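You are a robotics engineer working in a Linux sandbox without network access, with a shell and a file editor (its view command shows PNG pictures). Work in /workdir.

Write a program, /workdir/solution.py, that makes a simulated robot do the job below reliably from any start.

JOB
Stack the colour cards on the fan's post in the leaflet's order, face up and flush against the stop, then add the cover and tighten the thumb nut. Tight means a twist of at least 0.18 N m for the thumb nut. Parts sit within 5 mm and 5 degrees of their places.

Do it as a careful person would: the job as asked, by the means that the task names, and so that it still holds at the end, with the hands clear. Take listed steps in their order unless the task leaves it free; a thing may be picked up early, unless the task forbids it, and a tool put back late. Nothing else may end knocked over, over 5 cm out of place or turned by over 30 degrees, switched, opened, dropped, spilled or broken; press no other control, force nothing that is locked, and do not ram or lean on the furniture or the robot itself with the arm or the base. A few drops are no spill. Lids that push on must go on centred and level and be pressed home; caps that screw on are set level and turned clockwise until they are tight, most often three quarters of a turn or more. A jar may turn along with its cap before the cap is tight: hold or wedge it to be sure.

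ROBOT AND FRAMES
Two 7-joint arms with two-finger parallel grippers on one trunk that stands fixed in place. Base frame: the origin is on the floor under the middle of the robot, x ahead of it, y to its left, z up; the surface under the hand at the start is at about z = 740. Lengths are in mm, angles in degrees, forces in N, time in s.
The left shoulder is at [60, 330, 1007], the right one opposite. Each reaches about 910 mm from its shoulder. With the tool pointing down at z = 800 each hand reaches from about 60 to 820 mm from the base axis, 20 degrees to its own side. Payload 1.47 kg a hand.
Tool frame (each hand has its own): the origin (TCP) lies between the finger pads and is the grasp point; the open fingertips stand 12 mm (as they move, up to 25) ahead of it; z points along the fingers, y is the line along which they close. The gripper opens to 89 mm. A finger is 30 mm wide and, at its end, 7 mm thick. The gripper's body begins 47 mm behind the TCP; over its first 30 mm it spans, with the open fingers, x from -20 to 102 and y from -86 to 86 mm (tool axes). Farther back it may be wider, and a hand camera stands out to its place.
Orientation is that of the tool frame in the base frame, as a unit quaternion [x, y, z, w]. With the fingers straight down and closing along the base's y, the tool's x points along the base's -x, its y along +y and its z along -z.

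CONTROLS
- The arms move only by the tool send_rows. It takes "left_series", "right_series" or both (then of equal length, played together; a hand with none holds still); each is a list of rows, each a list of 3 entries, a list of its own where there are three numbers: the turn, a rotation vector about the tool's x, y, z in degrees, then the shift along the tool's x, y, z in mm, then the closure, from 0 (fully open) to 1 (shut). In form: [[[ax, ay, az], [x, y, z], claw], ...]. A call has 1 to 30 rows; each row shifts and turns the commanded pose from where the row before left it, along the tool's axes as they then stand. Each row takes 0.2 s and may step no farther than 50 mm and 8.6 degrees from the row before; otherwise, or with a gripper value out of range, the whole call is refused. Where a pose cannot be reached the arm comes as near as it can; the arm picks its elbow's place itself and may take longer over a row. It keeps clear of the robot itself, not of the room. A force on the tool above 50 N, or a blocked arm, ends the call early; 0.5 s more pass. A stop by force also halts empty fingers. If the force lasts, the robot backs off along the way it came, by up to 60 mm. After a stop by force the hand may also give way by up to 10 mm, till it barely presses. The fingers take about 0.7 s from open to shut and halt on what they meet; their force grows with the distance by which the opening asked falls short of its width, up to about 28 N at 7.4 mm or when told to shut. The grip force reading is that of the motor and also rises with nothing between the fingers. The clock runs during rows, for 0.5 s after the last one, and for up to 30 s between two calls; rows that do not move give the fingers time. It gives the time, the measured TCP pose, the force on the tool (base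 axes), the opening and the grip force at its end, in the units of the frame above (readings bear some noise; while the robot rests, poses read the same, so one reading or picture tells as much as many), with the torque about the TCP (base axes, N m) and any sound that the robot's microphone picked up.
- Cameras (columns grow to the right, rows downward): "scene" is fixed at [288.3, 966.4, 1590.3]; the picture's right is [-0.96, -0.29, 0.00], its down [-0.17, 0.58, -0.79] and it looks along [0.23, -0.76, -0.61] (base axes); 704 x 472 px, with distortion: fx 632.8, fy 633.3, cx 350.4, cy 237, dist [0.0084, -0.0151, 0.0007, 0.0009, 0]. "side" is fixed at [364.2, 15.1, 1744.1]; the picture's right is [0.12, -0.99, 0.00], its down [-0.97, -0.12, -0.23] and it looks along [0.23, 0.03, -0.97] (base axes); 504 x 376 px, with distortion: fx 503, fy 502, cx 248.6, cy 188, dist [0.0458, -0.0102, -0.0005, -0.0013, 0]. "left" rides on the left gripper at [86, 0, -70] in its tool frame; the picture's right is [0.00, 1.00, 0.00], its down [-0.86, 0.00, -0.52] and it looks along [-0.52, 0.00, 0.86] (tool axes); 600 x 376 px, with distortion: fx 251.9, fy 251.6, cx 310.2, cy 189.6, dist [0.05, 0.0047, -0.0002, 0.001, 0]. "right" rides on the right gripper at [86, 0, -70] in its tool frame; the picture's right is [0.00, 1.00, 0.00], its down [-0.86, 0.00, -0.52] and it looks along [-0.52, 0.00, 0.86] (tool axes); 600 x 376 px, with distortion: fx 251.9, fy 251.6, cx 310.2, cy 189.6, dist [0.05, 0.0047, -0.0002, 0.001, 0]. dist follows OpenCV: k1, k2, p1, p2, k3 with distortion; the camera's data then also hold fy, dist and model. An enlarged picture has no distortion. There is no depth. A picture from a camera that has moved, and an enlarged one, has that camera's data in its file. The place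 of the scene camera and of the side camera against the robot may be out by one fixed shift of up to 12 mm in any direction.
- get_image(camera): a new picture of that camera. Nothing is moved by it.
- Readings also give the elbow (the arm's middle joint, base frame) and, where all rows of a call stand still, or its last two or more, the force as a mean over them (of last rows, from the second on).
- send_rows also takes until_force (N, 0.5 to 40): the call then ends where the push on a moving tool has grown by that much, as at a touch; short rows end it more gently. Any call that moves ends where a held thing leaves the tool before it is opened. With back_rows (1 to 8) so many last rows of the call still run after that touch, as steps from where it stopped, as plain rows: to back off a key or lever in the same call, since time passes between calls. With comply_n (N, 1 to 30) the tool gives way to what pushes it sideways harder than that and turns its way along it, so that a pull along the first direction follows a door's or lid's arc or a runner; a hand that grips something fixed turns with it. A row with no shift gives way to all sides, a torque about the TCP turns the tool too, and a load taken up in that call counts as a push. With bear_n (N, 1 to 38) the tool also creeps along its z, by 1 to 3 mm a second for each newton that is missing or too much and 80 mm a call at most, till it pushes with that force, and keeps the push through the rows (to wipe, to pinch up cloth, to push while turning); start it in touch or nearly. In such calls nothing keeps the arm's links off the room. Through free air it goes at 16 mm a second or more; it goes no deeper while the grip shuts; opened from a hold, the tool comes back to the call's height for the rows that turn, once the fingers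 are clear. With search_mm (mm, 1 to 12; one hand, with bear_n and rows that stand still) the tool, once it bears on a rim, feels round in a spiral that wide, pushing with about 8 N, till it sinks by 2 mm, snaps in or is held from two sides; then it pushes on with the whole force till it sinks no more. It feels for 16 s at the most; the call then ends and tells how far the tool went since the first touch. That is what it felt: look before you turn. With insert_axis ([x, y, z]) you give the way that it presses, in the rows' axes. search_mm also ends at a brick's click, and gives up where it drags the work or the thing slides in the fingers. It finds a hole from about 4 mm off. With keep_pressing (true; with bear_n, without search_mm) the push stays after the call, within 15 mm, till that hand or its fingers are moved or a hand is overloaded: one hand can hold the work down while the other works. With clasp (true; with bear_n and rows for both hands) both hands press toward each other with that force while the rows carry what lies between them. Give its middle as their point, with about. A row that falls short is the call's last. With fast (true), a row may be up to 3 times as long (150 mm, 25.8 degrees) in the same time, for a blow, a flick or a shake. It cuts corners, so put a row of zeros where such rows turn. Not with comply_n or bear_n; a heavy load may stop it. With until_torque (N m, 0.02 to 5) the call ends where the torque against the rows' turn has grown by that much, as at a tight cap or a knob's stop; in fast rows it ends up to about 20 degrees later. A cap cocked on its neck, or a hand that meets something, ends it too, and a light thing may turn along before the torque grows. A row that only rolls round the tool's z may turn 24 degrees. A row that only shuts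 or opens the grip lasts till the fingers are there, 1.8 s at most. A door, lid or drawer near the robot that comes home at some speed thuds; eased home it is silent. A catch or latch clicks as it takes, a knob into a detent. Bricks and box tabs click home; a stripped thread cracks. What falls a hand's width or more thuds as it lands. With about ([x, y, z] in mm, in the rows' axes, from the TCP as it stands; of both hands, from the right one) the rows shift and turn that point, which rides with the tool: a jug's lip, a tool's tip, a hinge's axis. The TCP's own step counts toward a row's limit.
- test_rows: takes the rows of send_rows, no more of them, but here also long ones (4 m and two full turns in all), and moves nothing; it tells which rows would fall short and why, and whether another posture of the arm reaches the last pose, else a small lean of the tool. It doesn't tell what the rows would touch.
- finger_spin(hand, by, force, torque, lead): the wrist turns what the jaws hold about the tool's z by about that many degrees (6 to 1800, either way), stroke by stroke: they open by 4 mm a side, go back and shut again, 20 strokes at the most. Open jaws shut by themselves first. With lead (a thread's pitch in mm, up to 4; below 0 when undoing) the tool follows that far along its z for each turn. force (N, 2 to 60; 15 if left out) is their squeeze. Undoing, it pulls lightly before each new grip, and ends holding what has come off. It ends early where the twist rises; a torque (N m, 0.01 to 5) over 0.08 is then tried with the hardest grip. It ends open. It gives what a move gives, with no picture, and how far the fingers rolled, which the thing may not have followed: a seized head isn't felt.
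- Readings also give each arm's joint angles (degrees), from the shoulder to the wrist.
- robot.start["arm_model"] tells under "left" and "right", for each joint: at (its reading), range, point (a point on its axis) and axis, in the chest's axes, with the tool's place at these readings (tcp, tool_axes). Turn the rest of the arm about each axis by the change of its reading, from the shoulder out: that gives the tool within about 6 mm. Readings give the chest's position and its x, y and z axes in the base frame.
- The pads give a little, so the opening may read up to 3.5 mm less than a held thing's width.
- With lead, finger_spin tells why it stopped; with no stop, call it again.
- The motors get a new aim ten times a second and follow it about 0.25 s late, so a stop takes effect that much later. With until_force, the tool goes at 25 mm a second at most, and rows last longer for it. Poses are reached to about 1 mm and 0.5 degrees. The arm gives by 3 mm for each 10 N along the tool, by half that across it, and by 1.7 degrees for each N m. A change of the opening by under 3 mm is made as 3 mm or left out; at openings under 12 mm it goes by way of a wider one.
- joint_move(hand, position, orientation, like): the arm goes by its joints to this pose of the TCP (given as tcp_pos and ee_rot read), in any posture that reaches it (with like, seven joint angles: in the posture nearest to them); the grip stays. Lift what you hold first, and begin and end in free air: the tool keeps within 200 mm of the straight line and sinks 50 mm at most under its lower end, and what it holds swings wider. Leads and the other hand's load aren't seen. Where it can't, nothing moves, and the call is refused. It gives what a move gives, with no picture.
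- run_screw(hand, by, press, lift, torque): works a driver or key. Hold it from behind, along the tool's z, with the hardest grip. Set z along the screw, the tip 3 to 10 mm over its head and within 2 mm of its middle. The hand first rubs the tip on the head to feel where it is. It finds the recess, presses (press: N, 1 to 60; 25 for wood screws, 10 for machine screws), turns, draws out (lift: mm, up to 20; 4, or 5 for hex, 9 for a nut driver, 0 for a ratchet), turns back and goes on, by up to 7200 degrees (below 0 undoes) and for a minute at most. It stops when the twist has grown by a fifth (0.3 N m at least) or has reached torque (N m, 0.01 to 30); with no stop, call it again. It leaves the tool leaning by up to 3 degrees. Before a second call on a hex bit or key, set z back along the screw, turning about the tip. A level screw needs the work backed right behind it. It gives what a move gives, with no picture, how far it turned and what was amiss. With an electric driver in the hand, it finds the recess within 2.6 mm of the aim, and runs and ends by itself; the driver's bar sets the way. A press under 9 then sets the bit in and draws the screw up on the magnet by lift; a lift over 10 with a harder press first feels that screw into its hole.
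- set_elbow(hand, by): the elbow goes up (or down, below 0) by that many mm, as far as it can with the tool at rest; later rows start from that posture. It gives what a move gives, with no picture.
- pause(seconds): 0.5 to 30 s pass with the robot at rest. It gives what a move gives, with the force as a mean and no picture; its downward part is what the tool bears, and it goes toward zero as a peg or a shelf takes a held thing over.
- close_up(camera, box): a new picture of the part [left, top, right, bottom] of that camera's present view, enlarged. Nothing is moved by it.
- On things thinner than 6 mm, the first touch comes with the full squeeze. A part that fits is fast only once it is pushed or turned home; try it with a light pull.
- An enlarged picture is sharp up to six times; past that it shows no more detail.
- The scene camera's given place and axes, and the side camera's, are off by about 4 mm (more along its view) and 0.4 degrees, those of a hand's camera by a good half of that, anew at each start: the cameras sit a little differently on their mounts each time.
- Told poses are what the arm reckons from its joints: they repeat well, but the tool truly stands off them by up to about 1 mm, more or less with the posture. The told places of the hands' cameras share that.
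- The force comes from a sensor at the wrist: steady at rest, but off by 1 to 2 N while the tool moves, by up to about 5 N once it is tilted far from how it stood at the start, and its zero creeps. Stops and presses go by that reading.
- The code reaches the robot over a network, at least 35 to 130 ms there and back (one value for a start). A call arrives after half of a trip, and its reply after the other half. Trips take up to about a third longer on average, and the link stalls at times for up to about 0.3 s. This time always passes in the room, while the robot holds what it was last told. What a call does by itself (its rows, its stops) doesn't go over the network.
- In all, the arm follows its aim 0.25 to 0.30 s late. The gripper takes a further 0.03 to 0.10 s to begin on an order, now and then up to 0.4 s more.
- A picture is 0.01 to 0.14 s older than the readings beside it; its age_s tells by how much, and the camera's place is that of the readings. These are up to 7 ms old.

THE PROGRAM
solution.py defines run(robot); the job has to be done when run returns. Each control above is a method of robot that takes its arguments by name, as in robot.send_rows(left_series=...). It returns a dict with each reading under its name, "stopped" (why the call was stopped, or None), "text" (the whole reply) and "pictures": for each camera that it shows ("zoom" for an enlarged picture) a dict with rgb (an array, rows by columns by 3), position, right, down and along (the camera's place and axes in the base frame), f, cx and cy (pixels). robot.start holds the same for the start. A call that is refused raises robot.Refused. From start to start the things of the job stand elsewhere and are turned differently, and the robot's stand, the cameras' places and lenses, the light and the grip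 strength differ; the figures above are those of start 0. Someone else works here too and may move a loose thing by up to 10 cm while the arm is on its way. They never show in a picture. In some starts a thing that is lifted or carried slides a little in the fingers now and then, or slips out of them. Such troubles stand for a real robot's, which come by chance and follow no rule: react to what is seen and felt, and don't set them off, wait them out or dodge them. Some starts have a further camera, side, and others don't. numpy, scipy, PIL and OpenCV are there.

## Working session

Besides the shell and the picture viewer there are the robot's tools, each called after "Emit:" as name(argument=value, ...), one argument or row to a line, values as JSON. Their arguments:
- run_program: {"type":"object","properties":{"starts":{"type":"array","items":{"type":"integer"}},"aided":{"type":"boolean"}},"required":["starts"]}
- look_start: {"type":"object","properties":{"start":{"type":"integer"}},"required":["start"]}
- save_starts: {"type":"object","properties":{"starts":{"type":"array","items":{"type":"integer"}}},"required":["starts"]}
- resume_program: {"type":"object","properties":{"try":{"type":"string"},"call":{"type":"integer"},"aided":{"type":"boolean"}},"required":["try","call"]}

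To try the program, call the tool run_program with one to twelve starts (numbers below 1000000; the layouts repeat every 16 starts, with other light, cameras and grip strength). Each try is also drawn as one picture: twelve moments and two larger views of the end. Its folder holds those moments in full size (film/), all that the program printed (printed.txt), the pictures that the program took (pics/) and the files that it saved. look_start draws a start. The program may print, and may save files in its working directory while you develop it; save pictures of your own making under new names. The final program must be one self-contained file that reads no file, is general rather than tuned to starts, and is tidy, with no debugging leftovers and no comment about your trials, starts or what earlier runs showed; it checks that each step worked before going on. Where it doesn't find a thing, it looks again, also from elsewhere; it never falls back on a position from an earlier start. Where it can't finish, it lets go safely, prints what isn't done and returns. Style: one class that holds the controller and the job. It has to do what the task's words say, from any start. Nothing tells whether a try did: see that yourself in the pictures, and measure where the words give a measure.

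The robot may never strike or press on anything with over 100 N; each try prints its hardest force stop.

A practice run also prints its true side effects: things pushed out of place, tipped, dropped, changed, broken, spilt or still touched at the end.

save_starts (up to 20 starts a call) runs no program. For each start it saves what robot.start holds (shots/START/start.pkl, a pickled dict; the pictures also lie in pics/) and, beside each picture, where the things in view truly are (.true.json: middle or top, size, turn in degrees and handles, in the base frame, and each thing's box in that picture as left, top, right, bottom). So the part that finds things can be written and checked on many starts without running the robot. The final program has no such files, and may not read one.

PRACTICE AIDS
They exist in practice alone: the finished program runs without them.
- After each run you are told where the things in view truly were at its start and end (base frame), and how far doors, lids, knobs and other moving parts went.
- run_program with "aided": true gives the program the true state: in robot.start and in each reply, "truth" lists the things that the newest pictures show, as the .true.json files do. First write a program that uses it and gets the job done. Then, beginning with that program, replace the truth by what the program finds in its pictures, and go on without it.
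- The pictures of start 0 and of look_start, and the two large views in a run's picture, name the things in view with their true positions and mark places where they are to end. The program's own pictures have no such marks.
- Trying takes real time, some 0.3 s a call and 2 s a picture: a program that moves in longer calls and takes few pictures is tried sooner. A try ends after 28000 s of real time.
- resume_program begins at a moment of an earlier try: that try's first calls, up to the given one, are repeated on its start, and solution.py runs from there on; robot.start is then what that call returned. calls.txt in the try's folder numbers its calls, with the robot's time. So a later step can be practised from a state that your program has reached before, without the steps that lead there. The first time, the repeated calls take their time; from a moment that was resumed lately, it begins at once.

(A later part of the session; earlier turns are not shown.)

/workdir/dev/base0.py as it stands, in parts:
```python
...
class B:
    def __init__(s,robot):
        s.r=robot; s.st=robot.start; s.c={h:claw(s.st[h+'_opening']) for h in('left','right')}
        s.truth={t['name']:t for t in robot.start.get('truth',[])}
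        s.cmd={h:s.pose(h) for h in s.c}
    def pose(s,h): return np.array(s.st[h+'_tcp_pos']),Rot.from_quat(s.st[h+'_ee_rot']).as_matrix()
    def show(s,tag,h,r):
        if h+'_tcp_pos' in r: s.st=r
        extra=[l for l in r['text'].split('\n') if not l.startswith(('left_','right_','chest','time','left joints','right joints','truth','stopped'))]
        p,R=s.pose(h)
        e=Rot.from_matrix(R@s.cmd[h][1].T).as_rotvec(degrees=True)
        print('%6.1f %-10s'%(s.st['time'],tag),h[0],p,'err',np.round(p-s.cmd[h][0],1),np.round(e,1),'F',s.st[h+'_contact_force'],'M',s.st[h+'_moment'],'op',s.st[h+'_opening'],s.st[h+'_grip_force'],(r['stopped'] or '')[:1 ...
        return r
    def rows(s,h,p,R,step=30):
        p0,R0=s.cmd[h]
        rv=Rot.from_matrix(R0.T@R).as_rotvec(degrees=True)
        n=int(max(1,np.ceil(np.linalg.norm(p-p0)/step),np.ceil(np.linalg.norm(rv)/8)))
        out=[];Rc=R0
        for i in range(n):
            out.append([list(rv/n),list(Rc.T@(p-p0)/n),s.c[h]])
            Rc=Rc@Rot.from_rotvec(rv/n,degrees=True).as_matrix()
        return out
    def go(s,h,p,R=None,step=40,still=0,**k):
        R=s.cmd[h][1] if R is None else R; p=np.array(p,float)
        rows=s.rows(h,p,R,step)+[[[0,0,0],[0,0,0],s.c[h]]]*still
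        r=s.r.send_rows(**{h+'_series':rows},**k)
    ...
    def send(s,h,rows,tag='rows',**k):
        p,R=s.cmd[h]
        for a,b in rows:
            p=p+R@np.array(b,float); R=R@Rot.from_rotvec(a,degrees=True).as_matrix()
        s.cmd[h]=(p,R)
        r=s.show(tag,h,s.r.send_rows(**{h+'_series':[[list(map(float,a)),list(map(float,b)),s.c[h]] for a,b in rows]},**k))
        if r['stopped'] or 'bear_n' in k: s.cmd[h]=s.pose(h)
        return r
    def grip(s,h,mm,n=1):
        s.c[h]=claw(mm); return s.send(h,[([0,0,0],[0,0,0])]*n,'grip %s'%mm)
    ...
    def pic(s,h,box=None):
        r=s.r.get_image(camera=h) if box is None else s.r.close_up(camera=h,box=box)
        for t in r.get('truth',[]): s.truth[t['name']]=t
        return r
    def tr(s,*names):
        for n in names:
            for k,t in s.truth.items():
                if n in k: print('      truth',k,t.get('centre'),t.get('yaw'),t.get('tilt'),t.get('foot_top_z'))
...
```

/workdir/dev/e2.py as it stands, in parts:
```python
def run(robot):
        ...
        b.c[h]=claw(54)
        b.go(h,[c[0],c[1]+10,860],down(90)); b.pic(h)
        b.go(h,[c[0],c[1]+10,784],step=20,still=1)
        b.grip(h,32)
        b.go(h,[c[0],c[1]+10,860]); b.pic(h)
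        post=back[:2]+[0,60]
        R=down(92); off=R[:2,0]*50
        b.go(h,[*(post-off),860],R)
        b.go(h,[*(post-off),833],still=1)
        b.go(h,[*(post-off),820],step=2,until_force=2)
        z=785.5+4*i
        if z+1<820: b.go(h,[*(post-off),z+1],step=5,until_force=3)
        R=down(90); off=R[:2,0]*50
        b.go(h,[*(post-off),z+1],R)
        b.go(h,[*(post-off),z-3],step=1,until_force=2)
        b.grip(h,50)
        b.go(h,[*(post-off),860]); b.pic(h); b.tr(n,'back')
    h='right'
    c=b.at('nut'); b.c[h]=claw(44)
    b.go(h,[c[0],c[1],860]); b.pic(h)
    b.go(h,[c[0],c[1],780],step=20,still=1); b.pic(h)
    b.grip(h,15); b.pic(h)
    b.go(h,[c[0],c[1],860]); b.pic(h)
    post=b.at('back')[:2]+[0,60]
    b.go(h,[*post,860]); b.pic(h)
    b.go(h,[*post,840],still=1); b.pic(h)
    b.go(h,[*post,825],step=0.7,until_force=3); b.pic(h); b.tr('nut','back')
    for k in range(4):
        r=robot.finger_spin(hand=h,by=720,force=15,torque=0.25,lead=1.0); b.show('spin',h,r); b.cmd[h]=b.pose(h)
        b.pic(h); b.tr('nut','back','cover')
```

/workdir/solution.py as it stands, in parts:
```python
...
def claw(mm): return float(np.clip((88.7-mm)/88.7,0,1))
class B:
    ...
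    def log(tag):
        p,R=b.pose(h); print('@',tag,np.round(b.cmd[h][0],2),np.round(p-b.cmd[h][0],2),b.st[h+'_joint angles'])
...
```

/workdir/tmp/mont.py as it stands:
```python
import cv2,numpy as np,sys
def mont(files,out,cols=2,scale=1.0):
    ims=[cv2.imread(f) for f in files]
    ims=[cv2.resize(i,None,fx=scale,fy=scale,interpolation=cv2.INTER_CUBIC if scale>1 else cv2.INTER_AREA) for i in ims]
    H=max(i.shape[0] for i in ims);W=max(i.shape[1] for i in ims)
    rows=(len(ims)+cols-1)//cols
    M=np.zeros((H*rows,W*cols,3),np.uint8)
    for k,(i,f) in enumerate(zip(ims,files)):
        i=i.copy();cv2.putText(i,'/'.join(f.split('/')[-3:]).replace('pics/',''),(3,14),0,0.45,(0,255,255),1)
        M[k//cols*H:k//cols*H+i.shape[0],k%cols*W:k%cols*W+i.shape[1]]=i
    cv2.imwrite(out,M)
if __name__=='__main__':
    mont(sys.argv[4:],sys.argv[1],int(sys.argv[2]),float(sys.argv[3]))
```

```bash
cd /workdir; grep '^@' runs/006_start0/printed.txt | tr -s ' ' | cut -c3-
```

```text
small [580. 30.25 900. ] [-0.6 -0.95 -0.4 ] [52.5, 37.5, -25.0, 78.9, 16.0, 67.0, -64.3]
small [580. 30.5 900. ] [-0.6 -1.2 -0.4] [52.5, 37.5, -25.0, 78.9, 16.0, 67.1, -64.3]
small [580. 30.75 900. ] [-0.6 -1.45 -0.4 ] [52.5, 37.5, -25.0, 78.9, 16.0, 67.1, -64.3]
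small [580. 31. 900.] [-0.6 -1.7 -0.4] [52.5, 37.5, -25.0, 78.9, 16.0, 67.1, -64.3]
small [580. 31.25 900. ] [-0.7 -0.85 -0.6 ] [52.5, 37.6, -25.0, 78.7, 16.0, 67.1, -64.2]
small [580. 31.5 900. ] [-0.7 -1.2 -0.6] [52.5, 37.6, -25.0, 78.7, 16.0, 67.1, -64.2]
small [580. 31.75 900. ] [ 0.3 -1.15 -0.7 ] [52.4, 37.8, -25.0, 78.4, 16.1, 67.2, -64.2]
small [580. 32. 900.] [ 0.3 -1.4 -0.6] [52.4, 37.8, -25.0, 78.4, 16.1, 67.2, -64.2]
small [580. 32.25 900. ] [ 0.1 -0.65 -0.3 ] [52.4, 37.8, -24.9, 78.3, 16.1, 67.3, -64.1]
small [580. 32.5 900. ] [ 0. -0.8 -0.6] [52.4, 37.8, -24.9, 78.3, 16.1, 67.3, -64.1]
small [580. 32.25 900. ] [ 0. -0.55 -0.5 ] [52.4, 37.8, -24.9, 78.3, 16.1, 67.3, -64.1]
small [580. 32. 900.] [ 0. -0.3 -0.5] [52.4, 37.8, -24.9, 78.3, 16.1, 67.3, -64.1]
small [580. 31.75 900. ] [ 0.2 -1.25 -0.6 ] [52.4, 37.8, -24.9, 78.4, 16.0, 67.2, -64.2]
small [580. 31.5 900. ] [ 0.2 -0.9 -0.5] [52.4, 37.8, -24.9, 78.4, 16.0, 67.2, -64.2]
small [580. 31.25 900. ] [ 0.2 -0.65 -0.6 ] [52.4, 37.8, -24.9, 78.4, 16.0, 67.2, -64.2]
small [580. 31. 900.] [ 0.2 -0.4 -0.6] [52.4, 37.8, -24.9, 78.4, 16.0, 67.2, -64.2]
small [580. 30.75 900. ] [ 0.2 -0.15 -0.6 ] [52.4, 37.8, -24.9, 78.4, 16.0, 67.2, -64.2]
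small [580. 30.5 900. ] [-0.6 -1.2 -0.3] [52.4, 37.5, -25.0, 78.9, 16.0, 67.0, -64.3]
small [580. 30.25 900. ] [-0.5 -0.95 -0.5 ] [52.4, 37.5, -25.0, 78.9, 16.0, 67.0, -64.3]
small [580. 30. 900.] [-0.5 -0.7 -0.5] [52.4, 37.5, -25.0, 78.9, 16.0, 67.0, -64.3]
small [580.25 30. 900. ] [-0.75 -0.7 -0.4 ] [52.4, 37.5, -25.0, 78.9, 16.0, 67.0, -64.3]
small [580.5 30. 900. ] [ 0.1 -0.5 -0.6] [52.3, 37.7, -24.9, 78.5, 16.0, 67.2, -64.3]
small [580.75 30. 900. ] [-0.15 -0.4 -0.5 ] [52.3, 37.7, -24.9, 78.6, 16.0, 67.2, -64.3]
small [581. 30. 900.] [-0.4 -0.4 -0.5] [52.3, 37.7, -24.9, 78.6, 16.0, 67.2, -64.3]
small [581.25 30. 900. ] [-0.65 -0.4 -0.5 ] [52.3, 37.7, -24.9, 78.6, 16.0, 67.2, -64.3]
small [581.5 30. 900. ] [-0.9 -0.4 -0.5] [52.3, 37.7, -24.9, 78.6, 16.0, 67.2, -64.3]
small [581.75 30. 900. ] [-0.25 -0.2 -0.6 ] [52.2, 37.9, -24.9, 78.2, 16.1, 67.3, -64.3]
small [582. 30. 900.] [-0.5 -0.2 -0.7] [52.2, 37.9, -24.9, 78.2, 16.1, 67.3, -64.3]
small [582.25 30. 900. ] [-0.75 -0.2 -0.7 ] [52.2, 37.9, -24.9, 78.2, 16.1, 67.3, -64.3]
small [582.5 30. 900. ] [-0.7 -1.1 -0.5] [52.1, 37.8, -24.9, 78.3, 16.0, 67.2, -64.4]
small [582.25 30. 900. ] [-0.55 -0.9 -0.4 ] [52.1, 37.8, -24.9, 78.3, 16.0, 67.2, -64.4]
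small [582. 30. 900.] [-0.3 -0.9 -0.4] [52.1, 37.8, -24.9, 78.3, 16.0, 67.2, -64.4]
small [581.75 30. 900. ] [-0.05 -0.9 -0.4 ] [52.1, 37.8, -24.9, 78.3, 16.0, 67.2, -64.4]
small [581.5 30. 900. ] [ 0.2 -0.9 -0.4] [52.1, 37.8, -24.9, 78.3, 16.0, 67.2, -64.4]
small [581.25 30. 900. ] [-1.05 -0.3 -0.6 ] [52.3, 37.7, -24.9, 78.6, 16.0, 67.1, -64.3]
small [581. 30. 900.] [-0.7 -0.3 -0.6] [52.3, 37.7, -24.9, 78.6, 16.0, 67.1, -64.3]
small [580.75 30. 900. ] [-0.45 -0.4 -0.6 ] [52.3, 37.7, -24.9, 78.6, 16.0, 67.1, -64.3]
small [580.5 30. 900. ] [-0.2 -0.4 -0.6] [52.3, 37.7, -24.9, 78.6, 16.0, 67.1, -64.3]
small [580.25 30. 900. ] [ 0.05 -0.4 -0.6 ] [52.3, 37.7, -24.9, 78.6, 16.0, 67.1, -64.3]
small [580. 30. 900.] [ 0.3 -0.4 -0.6] [52.3, 37.7, -24.9, 78.6, 16.0, 67.1, -64.3]
dither [580. 30. 900.] [-0.2 -0.3 -0.5] [52.3, 37.5, -24.8, 78.8, 15.9, 67.0, -64.2]
dither [580. 30. 900.] [-0.2 -0.3 -0.8] [52.2, 37.5, -24.6, 78.7, 15.8, 67.1, -64.1]
dither [580. 30. 900.] [ 0.1 -1. -0.7] [52.0, 37.5, -24.5, 78.7, 15.7, 67.0, -64.2]
dither [580. 30. 900.] [ 0. -0.4 -0.3] [52.0, 37.5, -24.4, 78.7, 15.6, 67.1, -64.1]
dither [580. 30. 900.] [-0.8 -0.3 -0.2] [52.0, 37.3, -24.3, 78.9, 15.5, 67.0, -64.0]
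dither [580. 30. 900.] [-0.5 -0.7 -0.1] [51.9, 37.3, -24.2, 78.9, 15.5, 67.0, -64.0]
dither+ [580. 30.25 900. ] [ 0.1 -0.65 -0.6 ] [51.8, 37.5, -24.1, 78.7, 15.4, 67.0, -63.9]
dither+ [580. 30.5 900. ] [ 0.1 -0.9 -0.2] [51.7, 37.4, -24.0, 78.6, 15.3, 67.1, -63.9]
dither+ [580. 30.75 900. ] [ 0.1 -1.15 -0.2 ] [51.6, 37.4, -23.8, 78.7, 15.3, 67.0, -63.9]
dither+ [580. 31. 900.] [-0.5 -0.5 -0.7] [51.6, 37.5, -23.7, 78.6, 15.2, 67.0, -63.7]
dither+ [580. 31.25 900. ] [-0.2 -0.75 -0.1 ] [51.5, 37.4, -23.6, 78.5, 15.1, 67.1, -63.7]
dither+ [580. 31.5 900. ] [-0.2 -1.1 -0.5] [51.4, 37.4, -23.5, 78.5, 15.0, 67.0, -63.7]
dither+ [580. 31.75 900. ] [ 0.1 -1.15 -0.9 ] [51.3, 37.5, -23.4, 78.4, 15.0, 67.1, -63.6]
dither+ [580. 32. 900.] [-0.5 -1.1 -0.5] [51.3, 37.4, -23.3, 78.6, 14.9, 67.0, -63.5]
slow [580. 32. 900.] [-0.2 -1.2 -0.6] [52.7, 37.8, -25.3, 78.4, 16.3, 67.3, -64.3]
slow [580. 32. 900.] [-0.1 -1.2 -0.9] [52.6, 37.8, -25.2, 78.5, 16.2, 67.2, -64.3]
slow [580. 32. 900.] [-0.1 -1.1 -0.3] [52.5, 37.8, -25.1, 78.4, 16.1, 67.3, -64.2]
slow [580. 32. 900.] [-0.2 -1.3 -0.2] [52.4, 37.7, -25.0, 78.4, 16.0, 67.3, -64.2]
down [580. 32. 898.] [-0.2 -1.3 -0.1] [52.4, 37.8, -24.9, 78.6, 16.1, 67.0, -64.2]
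down [580. 32. 896.] [-0.1 -1.4 -0.2] [52.4, 37.9, -24.8, 78.8, 16.1, 66.7, -64.3]
down [580. 32. 894.] [-0.4 -1.2 -0.4] [52.4, 38.0, -24.8, 79.0, 16.1, 66.4, -64.3]
down [580. 32. 892.] [-0.2 -1.6 -0.4] [52.4, 38.1, -24.7, 79.2, 16.2, 66.1, -64.3]
down [580. 32. 890.] [-0.3 -1.3 -0.6] [52.4, 38.2, -24.7, 79.4, 16.2, 65.9, -64.3]
down [580. 32. 888.] [-0.2 -1.5 -0.5] [52.3, 38.3, -24.6, 79.6, 16.2, 65.6, -64.4]
down [580. 32. 886.] [-0.4 -1.3 -0.6] [52.3, 38.4, -24.5, 79.8, 16.3, 65.3, -64.4]
down [580. 32. 884.] [-0.3 -1.5 -0.9] [52.3, 38.5, -24.5, 79.9, 16.3, 65.0, -64.4]
down [580. 32. 882.] [ 0. -1.3 -0.8] [52.3, 38.6, -24.4, 80.0, 16.3, 64.8, -64.4]
down [580. 32. 880.] [ 0.2 -1.2 0.1] [52.2, 38.7, -24.4, 80.1, 16.4, 64.6, -64.5]
down [580. 32. 878.] [ 0.2 -1.4 -0.2] [52.2, 38.8, -24.3, 80.3, 16.4, 64.3, -64.5]
down [580. 32. 876.] [ 0. -1.2 0.1] [52.2, 38.9, -24.2, 80.4, 16.4, 64.1, -64.5]
```

```bash
cd /workdir; python3 - <<'EOF'
s=open('dev/base0.py').read()
s=s.replace("        s.cmd={h:s.pose(h) for h in s.c}\n","        s.cmd={h:s.pose(h) for h in s.c}; s.n={h:1 for h in s.c}\n")
s=s.replace("""extra or '')
        return r
""","""extra or '')
        s.n[h]=1 if (r['stopped'] or tag=='spin') else min(s.n[h]+1,4)
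        k=1/s.n[h]
        s.cmd[h]=(s.cmd[h][0]+k*(p-s.cmd[h][0]),Rot.from_rotvec(e*k,degrees=True).as_matrix()@s.cmd[h][1])
        if r['stopped']: s.n[h]=0
        return r
    def settle(s,h,p,R=None,tol=0.35):
        p=np.array(p,float); t=p.copy()
        for i in range(5):
            s.go(h,t,R)
            e=s.pose(h)[0]-p
            if np.hypot(*e[:2])<tol: break
            t=p-0.3*e
""")
s=s.replace("s.n[h]=1 if (r['stopped'] or tag=='spin')","s.n[h]=1 if (r['stopped'] or tag=='spin')")
open('dev/base0.py','w').write(s)
s=open('dev/e2.py').read()
s=s.replace("b.go(h,[*(post-off),833],still=1)","b.settle(h,[*(post-off),833])").replace("until_force=2","until_force=3")
s=s.replace("b.go(h,[*post,840],still=1)","b.settle(h,[*post,838])")
s=s.replace("range(4)","range(2)")
open('dev/e2.py','w').write(s)
EOF
cat dev/base0.py dev/e2.py > solution.py
```

```text
(no output)
```

Emit:
run_program(
  starts=[0],
  aided=true,
)

```text
start 0: the program ran to its end; ended at 322 s after 193 calls; force stops 0; side effects: none; picture: runs/007_start0/film.png
truly, at the start (base frame, mm): blue colour card middle [554.0, -205.0, 763.0], turned -90.0 degrees; teal colour card middle [626.0, 245.0, 763.0], turned -90.0 degrees; green colour card middle [698.0, -205.0, 763.0], turned -90.0 degrees; yellow colour card middle [482.0, 245.0, 763.0], turned -90.0 degrees; orange colour card middle [698.0, 245.0, 763.0], turned -90.0 degrees; red colour card middle [626.0, -205.0, 763.0], turned -90.0 degrees; pink colour card middle [554.0, 245.0, 763.0], turned -90.0 degrees; grey colour card middle [482.0, -205.0, 763.0], turned -90.0 degrees; fan cover middle [685.0, 20.0, 763.0], turned -90.0 degrees; thumb nut middle [512.0, 49.0, 759.0], turned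 -96.0 degrees; fan back middle [580.0, 20.0, 779.0], turned -90.0 degrees; colour fan board middle [590.0, 20.0, 750.0], turned -90.0 degrees
truly, at the end (base frame, mm): blue colour card middle [580.0, 20.0, 763.0], turned -90.0 degrees; teal colour card middle [580.0, 20.0, 767.0], turned -90.0 degrees; green colour card middle [580.0, 20.0, 771.0], turned -90.0 degrees; yellow colour card middle [580.0, 20.0, 775.0], turned -90.0 degrees; orange colour card middle [579.0, 20.0, 779.0], turned -90.0 degrees; red colour card middle [579.0, 20.0, 783.0], turned -90.0 degrees; pink colour card middle [579.0, 20.0, 787.0], turned -90.0 degrees; grey colour card middle [579.0, 20.0, 791.0], turned -90.0 degrees; fan cover middle [579.0, 20.0, 795.0], turned -90.0 degrees; thumb nut middle [579.0, 80.0, 806.0], turned -102.0 degrees; fan back middle [579.0, 20.0, 779.0], turned -90.0 degrees; colour fan board middle [590.0, 20.0, 750.0], turned -90.0 degrees; grey t-shirt middle [552.0, 548.0, 781.0], its own corners (two of the hem, then the upper outer ends) [[684.0, 547.0, 743.0], [537.0, 524.0, 742.0], [649.0, 653.0, 741.0], [637.0, 482.0, 741.0]], the middle of its top edge [423.0, 573.0, 747.0], 13% lying open; leaflet middle [867.0, 105.0, 873.0], turned -93.0 degrees
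h as was asked; the commanded pose now l 
 219.2 grip 50    r [580.4  30.6 815.9] err [0. 0. 0.] [-0.1 -0.1  0. ] F [-0.5, -0.3, 0.6] M [0.04, -0.08, 0.0] op 50.0 0.0  
 220.2 go         r [579.3  29.6 859.3] err [-0.7 -0.4 -0.7] [ 0.1  0.1 -0. ] F [-0.6, -0.5, -0.1] M [0.08, -0.09, 0.0] op 50.0 0.1  
      truth fan cover [580.0, 21.0, 794.0] -90.0 0 [792.0, 796.0]
      truth fan back [580.0, 21.0, 779.0] -90.0 0 [752.0, 807.0]
 221.4 go         r [512.3  47.9 860.2] err [ 0.3 -1.1  0.2] [ 0.  -0.3 -0.1] F [-0.5, -0.6, 0.6] M [0.09, -0.09, 0.0] op 44.0 0.1  
 223.4 go         r [512.2  49.  779.9] err [ 0.2  0.  -0.1] [-0.1  0.1 -0.1] F [-0.8, -0.3, 0.4] M [0.05, -0.12, -0.01] op 44.0 0.0  
 224.8 grip 15    r [512.3  49.3 780.2] err [0.2 0.3 0.2] [-0.  0. -0.] F [-0.8, -0.2, 0.4] M [0.05, -0.12, -0.01] op 26.0 27.3  
 226.0 go         r [511.6  48.7 859.8] err [-0.4 -0.3 -0.2] [-0.1  0.1 -0. ] F [-0.4, -1.0, -0.6] M [0.14, -0.05, -0.02] op 26.0 27.6  
 227.1 go         r [579.4  81.  860.8] err [-0.6  0.   0.8] [-0.  0. -0.] F [-0.6, -0.6, 0.1] M [0.11, -0.11, -0.01] op 26.0 27.6  
 228.3 go         r [579.9  80.5 837.4] err [-0.1 -0.5 -0.6] [-0.  0. -0.] F [-0.8, -0.6, -0.8] M [0.08, -0.13, -0.01] op 26.0 27.8  
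 229.1 go         r [580.1  80.7 838.4] err [ 0.1 -0.5  0.2] [-0.  0. -0.] F [-0.6, -0.6, -0.1] M [0.09, -0.1, 0.0] op 26.0 27.7  
 232.1 go         r [579.9  80.6 831.5] err [-0.1 -0.4  0. ] [-0.1  0.1 -0. ] F [-0.8, -1.9, -2.5] M [0.16, -0.07, -0.02] op 25.7 27.4 stopped in row 11 (right hand): the force on the tool changed by as much as was asked; the commanded pose now  
      truth thumb nut [580.0, 81.0, 811.0] -96.0 1 [804.0, 818.0]
      truth fan back [580.0, 21.0, 780.0] -90.0 1 [752.0, 808.0]
 272.7 spin       r [579.6  80.2 830.8] err [-0.3 -0.4 -0.7] [4.000e-01 1.000e-01 1.795e+02] F [-0.5, -0.4, 0.1] M [0.06, -0.1, 0.01] op 38.4 0.1  ['fingers rolled: 720.0', 'strokes: 5']
      truth thumb nut [579.0, 81.0, 808.0] -100.0 0 [801.0, 815.0]
      truth fan back [579.0, 21.0, 779.0] -90.0 0 [752.0, 807.0]
      truth fan cover [580.0, 21.0, 794.0] -90.0 0 [792.0, 796.0]
 321.7 spin       r [579.3  79.8 829.6] err [-0.3 -0.4 -1.2] [-0.  -0.6 -0.5] F [-0.8, -0.7, 0.4] M [0.1, -0.13, 0.01] op 38.4 0.1  ['fingers rolled: 720.0', 'strokes: 5']
      truth thumb nut [579.0, 80.0, 806.0] -102.0 0 [799.0, 813.0]
      truth fan back [579.0, 20.0, 779.0] -90.0 0 [752.0, 807.0]
      truth fan cover [579.0, 20.0, 795.0] -90.0 0 [793.0, 797.0]
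```

```bash
cd /workdir; tail -14 runs/007_start0/calls.txt; cat > dev/e4.py <<'EOF'
def run(robot):
    b=B(robot); h='right'
    r=robot.finger_spin(hand=h,by=1080,force=15,torque=0.25,lead=1.0); b.show('spin',h,r); print(r['stopped']); print({k:v for k,v in r.items() if not k.startswith(('left','text','truth'))})
    b.pic(h); b.tr('nut','back','cover')
    r=robot.finger_spin(hand=h,by=360,force=15,torque=0.25,lead=1.0); b.show('spin',h,r); print(r['stopped'])
    b.pic(h); b.tr('nut','back','cover')
    b.grip(h,10)
    r=b.send(h,[([0,0,2],[0,0,0])]*15,until_torque=0.25); print(r['stopped'])
    b.send(h,[([0,0,0],[0,0,0])]*3)
    b.pic(h); b.tr('nut','back','cover')
    b.grip(h,50)
    b.go(h,b.cmd[h][0]+[0,0,60])
    b.pic(h); b.tr('nut','back','cover')
EOF
cat dev/base0.py dev/e4.py > solution.py; P=runs/007_start0/pics;  python3 tmp/mont.py tmp/b.png 3 1.0 $(ls $P/*.png | tail -9)
```

```text
180 224.9 s get_image
181 226.0 s send_rows
182 226.1 s get_image
183 227.1 s send_rows
184 227.3 s get_image
185 228.3 s send_rows
186 229.1 s send_rows
187 229.2 s get_image
188 232.1 s send_rows
189 232.2 s get_image
190 272.7 s finger_spin
191 273.0 s get_image
192 321.7 s finger_spin
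193 321.8 s get_image
```

Emit:
resume_program(
  try="007_start0",
  call=193,
  aided=true,
)

```text
start 0: the program ran to its end; ended at 408 s after 11 calls; force stops 0; side effects: none; picture: runs/008_start0/film.png
truly, at the start (base frame, mm): blue colour card middle [554.0, -205.0, 763.0], turned -90.0 degrees; teal colour card middle [626.0, 245.0, 763.0], turned -90.0 degrees; green colour card middle [698.0, -205.0, 763.0], turned -90.0 degrees; yellow colour card middle [482.0, 245.0, 763.0], turned -90.0 degrees; orange colour card middle [698.0, 245.0, 763.0], turned -90.0 degrees; red colour card middle [626.0, -205.0, 763.0], turned -90.0 degrees; pink colour card middle [554.0, 245.0, 763.0], turned -90.0 degrees; grey colour card middle [482.0, -205.0, 763.0], turned -90.0 degrees; fan cover middle [685.0, 20.0, 763.0], turned -90.0 degrees; thumb nut middle [512.0, 49.0, 759.0], turned -96.0 degrees; fan back middle [580.0, 20.0, 779.0], turned -90.0 degrees; colour fan board middle [590.0, 20.0, 750.0], turned -90.0 degrees
truly, at the end (base frame, mm): blue colour card middle [580.0, 19.0, 763.0], turned -90.0 degrees; teal colour card middle [581.0, 20.0, 767.0], turned -90.0 degrees; green colour card middle [581.0, 20.0, 771.0], turned -90.0 degrees; yellow colour card middle [581.0, 20.0, 775.0], turned -90.0 degrees; orange colour card middle [580.0, 19.0, 779.0], turned -90.0 degrees; red colour card middle [580.0, 19.0, 783.0], turned -90.0 degrees; pink colour card middle [580.0, 19.0, 787.0], turned -90.0 degrees; grey colour card middle [580.0, 20.0, 791.0], turned -90.0 degrees; fan cover middle [580.0, 20.0, 795.0], turned -90.0 degrees; thumb nut middle [580.0, 80.0, 804.0], turned 6.0 degrees; fan back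 middle [580.0, 20.0, 779.0], turned -90.0 degrees; colour fan board middle [590.0, 20.0, 750.0], turned -90.0 degrees; grey t-shirt middle [552.0, 548.0, 781.0], its own corners (two of the hem, then the upper outer ends) [[684.0, 547.0, 743.0], [537.0, 524.0, 742.0], [649.0, 653.0, 741.0], [637.0, 482.0, 741.0]], the middle of its top edge [423.0, 573.0, 747.0], 13% lying open; leaflet middle [867.0, 105.0, 873.0], turned -93.0 degrees
okes: 6']
None
{'stopped': None, 'time': 381.7, 'right_tcp_pos': [579.8, 79.6, 827.0], 'right_ee_rot': [-0.411, 0.912, -0.007, 0.003], 'right_contact_force': [-1.1, -0.6, 0.3], 'right_mean force': [-1.02, -0.57, 0.3], 'right_moment': [0.1, -0.16, 0.02], 'right_opening': 38.4, 'right_grip_force': 0.2, 'right_joint angles': [52.1, 48.3, -20.8, 72.2, 16.4, 62.4, 161.6], 'right_elbow': [229.0, -143.0, 1165.0], 'chest position': [-0.0, 0.1, 1006.9], 'chest axes': [[1.0, 0.0, 0.0], [0.0, 1.0, 0.0], [0.0, 0.0, 1.0]], 'fingers rolled': 940.0, 'strokes': 6, 'pictures': {}}
      truth thumb nut [580.0, 80.0, 804.0] 27.0 0 [797.0, 811.0]
      truth fan back [580.0, 20.0, 779.0] -90.0 0 [752.0, 807.0]
      truth fan cover [580.0, 20.0, 795.0] -90.0 0 [793.0, 797.0]
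 401.9 spin       r [579.8  79.4 826.7] err [ 0.  -0.2 -0.3] [ -1.3   1.4 162.1] F [-1.1, -0.6, 0.2] M [0.1, -0.16, 0.01] op 37.2 0.0 the twist at the wrist rose to the torque asked for ['fingers rolled: 2.0', 'strokes: 2']
the twist at the wrist rose to the torque asked for
      truth thumb nut [580.0, 80.0, 804.0] 8.0 0 [797.0, 811.0]
      truth fan back [580.0, 20.0, 779.0] -90.0 0 [752.0, 807.0]
      truth fan cover [580.0, 20.0, 795.0] -90.0 0 [793.0, 797.0]
 403.1 grip 10    r [579.8  79.5 826.8] err [0.  0.1 0.1] [ 0. -0.  0.] F [-1.0, -0.5, 0.3] M [0.11, -0.13, 0.01] op 24.0 28.1  
 404.2 rows       r [579.7  79.5 826.8] err [-0.1  0.   0. ] [-0.1  0.2 27.6] F [-1.4, -0.4, 0.2] M [0.08, -0.16, -0.12] op 24.0 27.5 stopped in row 3 (right hand): the torque grew by the amount asked; the commanded pose is now the measured one 
stopped in row 3 (right hand): the torque grew by the amount asked; the commanded pose is now the measured one
 405.5 rows       r [579.7  79.5 826.8] err [0. 0. 0.] [-0.   0.   0.1] F [-1.7, -0.5, 0.3] M [0.1, -0.12, -0.06] op 24.0 27.6  
      truth thumb nut [580.0, 80.0, 804.0] 6.0 0 [797.0, 811.0]
      truth fan back [580.0, 20.0, 779.0] -90.0 0 [752.0, 807.0]
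      truth fan cover [580.0, 20.0, 795.0] -90.0 0 [793.0, 797.0]
 406.7 grip 50    r [579.7  79.5 826.8] err [0. 0. 0.] [-0. -0.  0.] F [-1.1, -0.8, 0.2] M [0.12, -0.17, 0.01] op 50.3 0.0  
 407.7 go         r [579.3  79.7 886.7] err [-0.4  0.2 -0.1] [-0. -0.  0.] F [-1.2, -0.9, -0.2] M [0.13, -0.18, 0.02] op 50.3 0.1  
      truth thumb nut [580.0, 80.0, 804.0] 6.0 0 [797.0, 811.0]
      truth fan back [580.0, 20.0, 779.0] -90.0 0 [752.0, 807.0]
      truth fan cover [580.0, 20.0, 795.0] -90.0 0 [793.0, 797.0]
```

View /workdir/tmp/b.png

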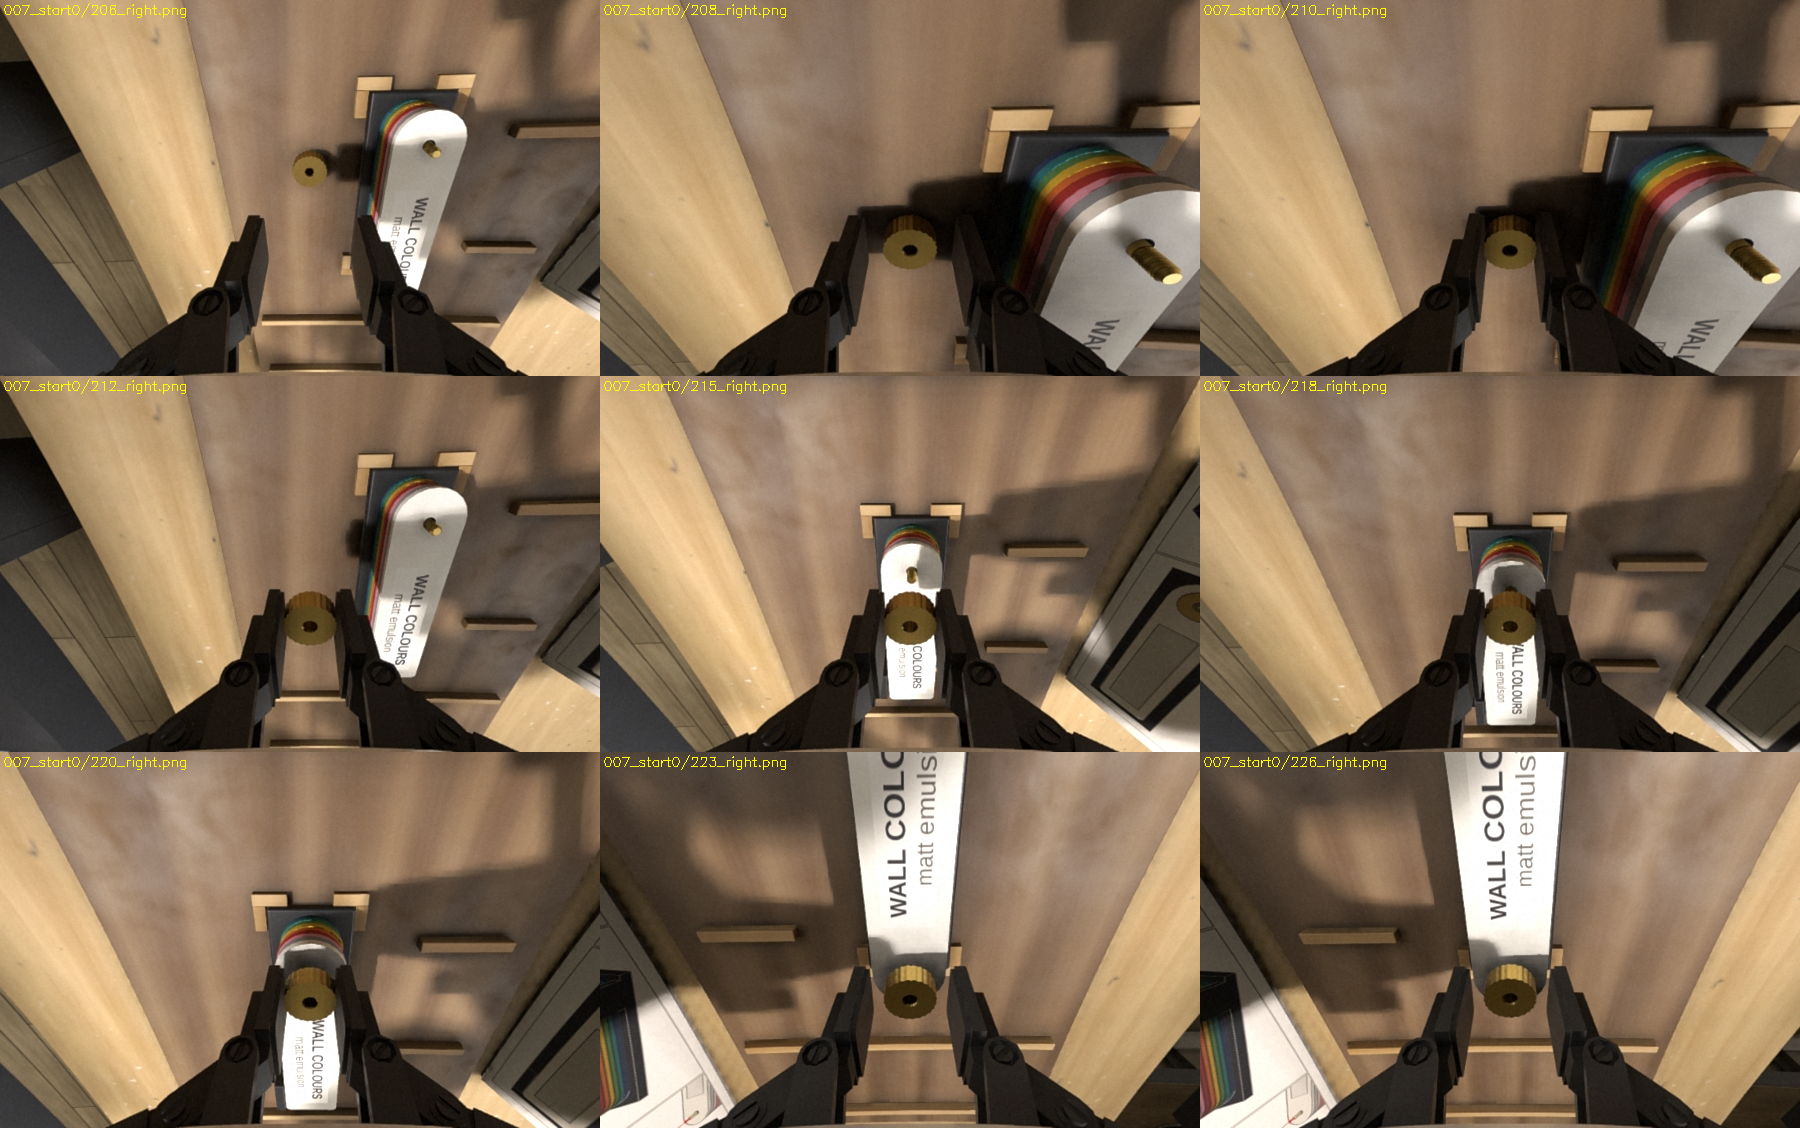

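```bash
cd /workdir
cat > dev/motion.py <<'EOF'
import numpy as np, cv2, json
from scipy.spatial.transform import Rotation

UP = np.array([0.0, 0.0, 1.0])
HANDS = ("left", "right")
def turn(v): return Rotation.from_rotvec(np.asarray(v,float), degrees=True).as_matrix()
def turn_of(m): return Rotation.from_matrix(m).as_rotvec(degrees=True)
def wrap(a): return (a + 180.0) % 360.0 - 180.0
def heading(R): return np.degrees(np.arctan2(-R[0, 1], R[1, 1]))
def tool(yaw, lean=0.0, side=0.0):
    return turn([0, 0, yaw]) @ turn([side, -lean, 0]) @ np.diag([1.0, -1.0, -1.0])
def tip_reach(opening):
    return np.interp(opening, [0, 24, 38, 46, 56, 70, 88.7], [24.0, 24.8, 24.4, 23.5, 21.8, 18.5, 12.0])

class M:
    def __init__(s, robot):
        s.robot = robot; s.state = robot.start
        s.aim = {h: s.pose(h) for h in HANDS}; s.trust = {h: 1 for h in HANDS}
        s.claw = {h: 0.0 for h in HANDS}
        s.truth = {t['name']: t for t in robot.start.get('truth', [])}
        s.log=[]
    def pose(s, h):
        return np.array(s.state[h + '_tcp_pos'], float), Rotation.from_quat(s.state[h + '_ee_rot']).as_matrix()
    def span(s, h, p, R):
        d = p - 246.6 * R[:, 2] - np.array([60, 330 if h == 'left' else -330, 1007.0])
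        a = d @ R[:, 2]
        return np.hypot(np.linalg.norm(d - a * R[:, 2]) - 76, a)
    def note(s, h, r):
        s.state = r
        p, R = s.pose(h); ap, aR = s.aim[h]
        far=np.linalg.norm(p-ap)
        if r['stopped'] or far>3: print('   %.1f'%r['time'],h,p,'far %.1f'%far,'op',r[h+'_opening'],'F',r[h+'_contact_force'],(r['stopped'] or '')[:90])
        s.trust[h] = 1 if r['stopped'] or far>3 else min(s.trust[h] + 1, 4)
        k = 1.0 / s.trust[h]
        s.aim[h] = ap + k * (p - ap), turn(k * turn_of(R @ aR.T)) @ aR
        if r['stopped']: s.trust[h] = 0
        return r['stopped']
    def path(s, h, goals, step):
        p0, R0 = s.aim[h]; poses = []
        sign = s.robot.start['arm_model'][h]['axis'][6][2]; j7 = s.state[h + '_joint angles'][6]
        sh = np.array([60, 330 if h == 'left' else -330])
        az = lambda p: np.degrees(np.arctan2(p[1] - sh[1], p[0] - sh[0]))
        for p1, R1 in goals:
            d = wrap(heading(R1) - heading(R0)); drift = wrap(az(p1) - az(p0))
            if abs(d) > 20: d = min((d, d - 360, d + 360), key=lambda a: abs(j7 + sign * (a - drift)))
            j7 += sign * (d - drift)
            rest = turn_of(turn([0, 0, -d]) @ R1 @ R0.T)
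            n = int(max(1, np.ceil(np.linalg.norm(p1 - p0) / step), np.ceil((abs(d) + np.linalg.norm(rest)) / 8.3)))
            poses += [(p0 + (p1 - p0) * t, turn([0, 0, d * t]) @ turn(rest * t) @ R0) for t in np.arange(1, n + 1) / n]
            p0, R0 = p1, R1
        return poses
    def move(s, h, *goals, step=40, **k):
        poses = s.path(h, [(np.array(p,float),R) for p,R in goals], step)
        for i in range(0, len(poses), 30):
            rows = []; p0, R0 = s.aim[h]
            for p, R in poses[i:i + 30]:
                rows.append([turn_of(R0.T @ R).tolist(), (R0.T @ (p - p0)).tolist(), s.claw[h]]); p0, R0 = p, R
            s.aim[h] = p0, R0
            if s.note(h, s.robot.send_rows(**{h + '_series': rows}, **k)): return s.state['stopped']
    def settle(s, h, p, R, tol=0.4):
        t = p
        for i in range(4):
            if s.move(h, (t, R),step=10): return
            e = s.pose(h)[0] - p
            if np.hypot(*e[:2]) < tol: return
            t = p - 0.3 * e
    def jaws(s, h, mm, now=True):
        s.claw[h] = float(np.clip(1 - mm / 88.7, 0, 1))
        if now: s.note(h, s.robot.send_rows(**{h + '_series': [[[0, 0, 0], [0, 0, 0], s.claw[h]]]}))
        return s.state[h + '_opening']
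    def pic(s, cam, tag, box=None):
        r = s.robot.get_image(camera=cam) if box is None else s.robot.close_up(camera=cam, box=[int(b) for b in box])
        p=r['pictures'][cam if box is None else 'zoom']
        for t in r.get('truth', []):
            o=s.truth.get(t['name'])
            s.truth[t['name']] = t
        h=cam if cam in HANDS else 'right'
        s.log.append(dict(tag=tag,cam=cam,zoom=box is not None,time=s.state['time'],tcp=s.state[h+'_tcp_pos'],q=s.state[h+'_ee_rot'],op=s.state[h+'_opening'],truth=r.get('truth',[]),pos=p['position'].tolist(),f=p['f']))
        json.dump(s.log,open('log.json','w'))
        return p
    def box(s,p,X,half):
        d=X-p['position']; u=p['cx']+p['f']*(d@p['right'])/(d@p['along']); v=p['cy']+p['f']*(d@p['down'])/(d@p['along'])
        H,W=p['rgb'].shape[:2]; hh=half*H/W
        u=np.clip(u,half,W-half); v=np.clip(v,hh,H-hh)
        return [u-half,v-hh,u+half,v+hh]
    def T(s,n):
        return [t for k,t in s.truth.items() if n in k and 'shirt' not in k][0]
EOF
cat > dev/e5.py <<'EOF'
def run(robot):
    m=M(robot)
    init={k:t for k,t in m.truth.items()}
    def changes(skip):
        for k,t in m.truth.items():
            if 'centre' not in t or 'yaw' not in t: continue
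            o=init.setdefault(k,t)
            if np.linalg.norm(np.subtract(t['centre'],o['centre']))>2.5 or abs(wrap(t['yaw']-o['yaw']))>2:
                if skip not in k: print('   MOVED',m.log[-1]['tag'],m.state['time'],k,o['centre'],o['yaw'],'->',t['centre'],t['yaw'],t['tilt'])
                init[k]=t
    back=np.array(m.T('back')['centre'],float)
    park={'left':np.array([380,back[1]+360,960]),'right':np.array([380,back[1]-360,960])}
    m.move('left',(park['left'],tool(180)))
    m.move('right',([back[0]-20,back[1],1030],tool(180))); m.pic('right','over')
    R=tool(180,-50)
    m.move('right',([back[0]+20,back[1],960],R)); m.pic('right','leaflet')
    m.move('right',([back[0]-60,back[1]-80,900],tool(180)))
    n=np.array(m.T('nut')['centre'],float)
    if m.T('nut')['tilt']:
        for y in (180,90):
            m.move('right',(n+[0,0,110],tool(y))); p=m.pic('right','nut'); m.pic('right','nut',m.box(p,n,60))
    for h,dy in (('right',-225),('left',225)):
        for y in ((180,90,0) if h=='right' else (180,270,0,90)):
            m.move(h,([back[0]-30,back[1]+dy,900],tool(y))); m.pic(h,'cal')
        m.move(h,(park[h],tool(90)))
    changes('xx')
    last=None
    for i,name in enumerate(['blue','teal','green','yellow','orange','red','pink','grey','cover']):
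      for attempt in range(4):
        t=m.T(name); c=np.array(t['centre'],float); yaw=t['yaw']+180
        post=np.array(m.T('back')['centre'],float)+[0,60,0]; post[2]=807
        best=None
        for h in HANDS:
            for lean in (0,8,-8,15,22,30):
                for g in (8,-5,20,-18):
                    R=tool(yaw,lean); u=turn([0,0,yaw])[:,0]
                    tipz=c[2]-2-3.5+15*abs(np.sin(np.radians(lean)))*0.6
                    p=c+u*g; p[2]=tipz; p=p-24.2*R[:,2]
                    R2=tool(90,lean); q=post-[0,60-g,0]; q[2]=830; q=q-24.2*R2[:,2]
                    sp=max(m.span(h,p+[0,0,60],R),m.span(h,q,R2))
                    cost=max(0,sp-638)*10+abs(lean)+abs(g-8)*0.3+sp*0.01
                    if best is None or cost<best[0]: best=(cost,h,lean,g,p,R,sp)
        _,h,lean,g,p,R,sp=best
        print(name,attempt,h,lean,g,'span %.0f'%sp,m.state['time'])
        if last and last!=h: m.move(last,(park[last],tool(90)))
        last=h
        m.jaws(h,54,False)
        hov=p.copy(); hov[2]=max(850,p[2]+60)
        m.move(h,(hov,R)); m.pic(h,'hover'); changes('xx')
        if np.linalg.norm(np.array(m.T(name)['centre'])-c)>2.5: continue
        m.move(h,(p+[0,0,16],R),step=25); m.pic(h,'near'); changes('xx')
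        if np.linalg.norm(np.array(m.T(name)['centre'])-c)>2.5: m.move(h,(hov,R)); continue
        m.move(h,(p,R),step=5,until_force=5)
        op=m.jaws(h,30); p=m.pose(h)[0]
        st=m.move(h,(hov,R),step=25); m.pic(h,'lift'); changes(name)
        def inhand():
            t=m.T(name); P,RR=m.pose(h); return np.round(RR.T@(np.array(t['centre'])-P),1),t['yaw'],t['tilt'],m.state[h+'_opening']
        print('   grip',op,'expected',np.round(R.T@(c-p),1),'lift',*inhand())
        if m.state[h+'_opening']<35: m.pic('scene','lost'); print('   LOST',m.T(name)); continue
        R2=tool(92,lean); off=R2@(R.T@(c+u*60-p))
        q=post+[0,-32,22]-off
        st=m.move(h,([q[0],q[1],max(q[2],hov[2])],R2),(q,R2)); pic=m.pic(h,'post'); changes(name)
        print('   post',*inhand())
        if m.state[h+'_opening']<35: m.pic('scene','lost'); print('   LOST',m.T(name)); continue
        m.pic(h,'post',m.box(pic,post,50))
        ih=inhand()[0]
        if np.linalg.norm(ih-R.T@(c-p))>1.6: 
            print('   SLID'); t=m.T(name); off=np.array(t['centre'])+turn([0,0,t['yaw']+180])[:,0]*60-m.pose(h)[0]
        post=np.array(m.T('back')['centre'],float)+[0,60,0]; post[2]=807
        m.move(h,(post+[0,0,14]-off,R2),step=20)
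        m.settle(h,post+[0,0,5]-off,R2)
        st=m.move(h,(post+[0,0,-6]-off,R2),step=2,until_force=3)
        if st: m.pic(h,'hit'); print('   HIT',*inhand())
        z=763+4*i+5-807
        if z<-6: m.move(h,(post+[0,0,z]-off,R2),step=5,until_force=4)
        R3=tool(90,lean); off=R3@R2.T@off
        m.move(h,(post+[0,0,z]-off,R3),(post+[0,0,z-6]-off,R3),step=1,until_force=3)
        m.pic(h,'down'); print('   down',*inhand())
        m.jaws(h,50)
        q=m.aim[h][0].copy(); q[2]=855
        m.move(h,(q,R3)); m.pic(h,'placed'); changes(name); print('   placed',m.T(name)['centre'],m.T(name)['yaw'],m.T(name)['tilt'])
        break
    for attempt in range(3):
        t=m.T('nut'); c=np.array(t['centre'],float)
        if t['tilt']: break
        h=min(HANDS,key=lambda h:m.span(h,post+[0,0,50],tool(90)))
        if last!=h: m.move(last,(park[last],tool(90)))
        last=h
        R=tool(180); m.jaws(h,46,False)
        m.move(h,(c+[0,0,100],R)); m.pic(h,'nuthover'); changes('xx')
        if np.linalg.norm(np.array(m.T('nut')['centre'])-c)>2.5: continue
        m.move(h,(c+[0,0,45],R)); p=m.pic(h,'nutnear'); m.pic(h,'nutnear',m.box(p,c,60)); changes('xx')
        if np.linalg.norm(np.array(m.T('nut')['centre'])-c)>2.5: m.move(h,(c+[0,0,100],R)); continue
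        m.move(h,(c+[0,0,21],R),step=10); m.jaws(h,15)
        m.move(h,(c+[0,0,100],R)); m.pic(h,'nutlift'); print('   nut lift',np.array(m.T('nut')['centre'])-m.pose(h)[0],m.T('nut')['tilt'],m.state[h+'_opening'])
        m.move(h,(post+[0,0,52],R)); p=m.pic(h,'nutpost');  m.pic(h,'nutpost',m.box(p,post+[0,0,20],80)); print('   nut post',np.array(m.T('nut')['centre'])-m.pose(h)[0],m.T('nut')['tilt'],m.state[h+'_opening'])
        if m.state[h+'_opening']>20: break
        m.pic('scene','lost'); print('   LOST',m.T('nut'))
EOF
cat dev/motion.py dev/e5.py > solution.py
```

```text
(no output)
```

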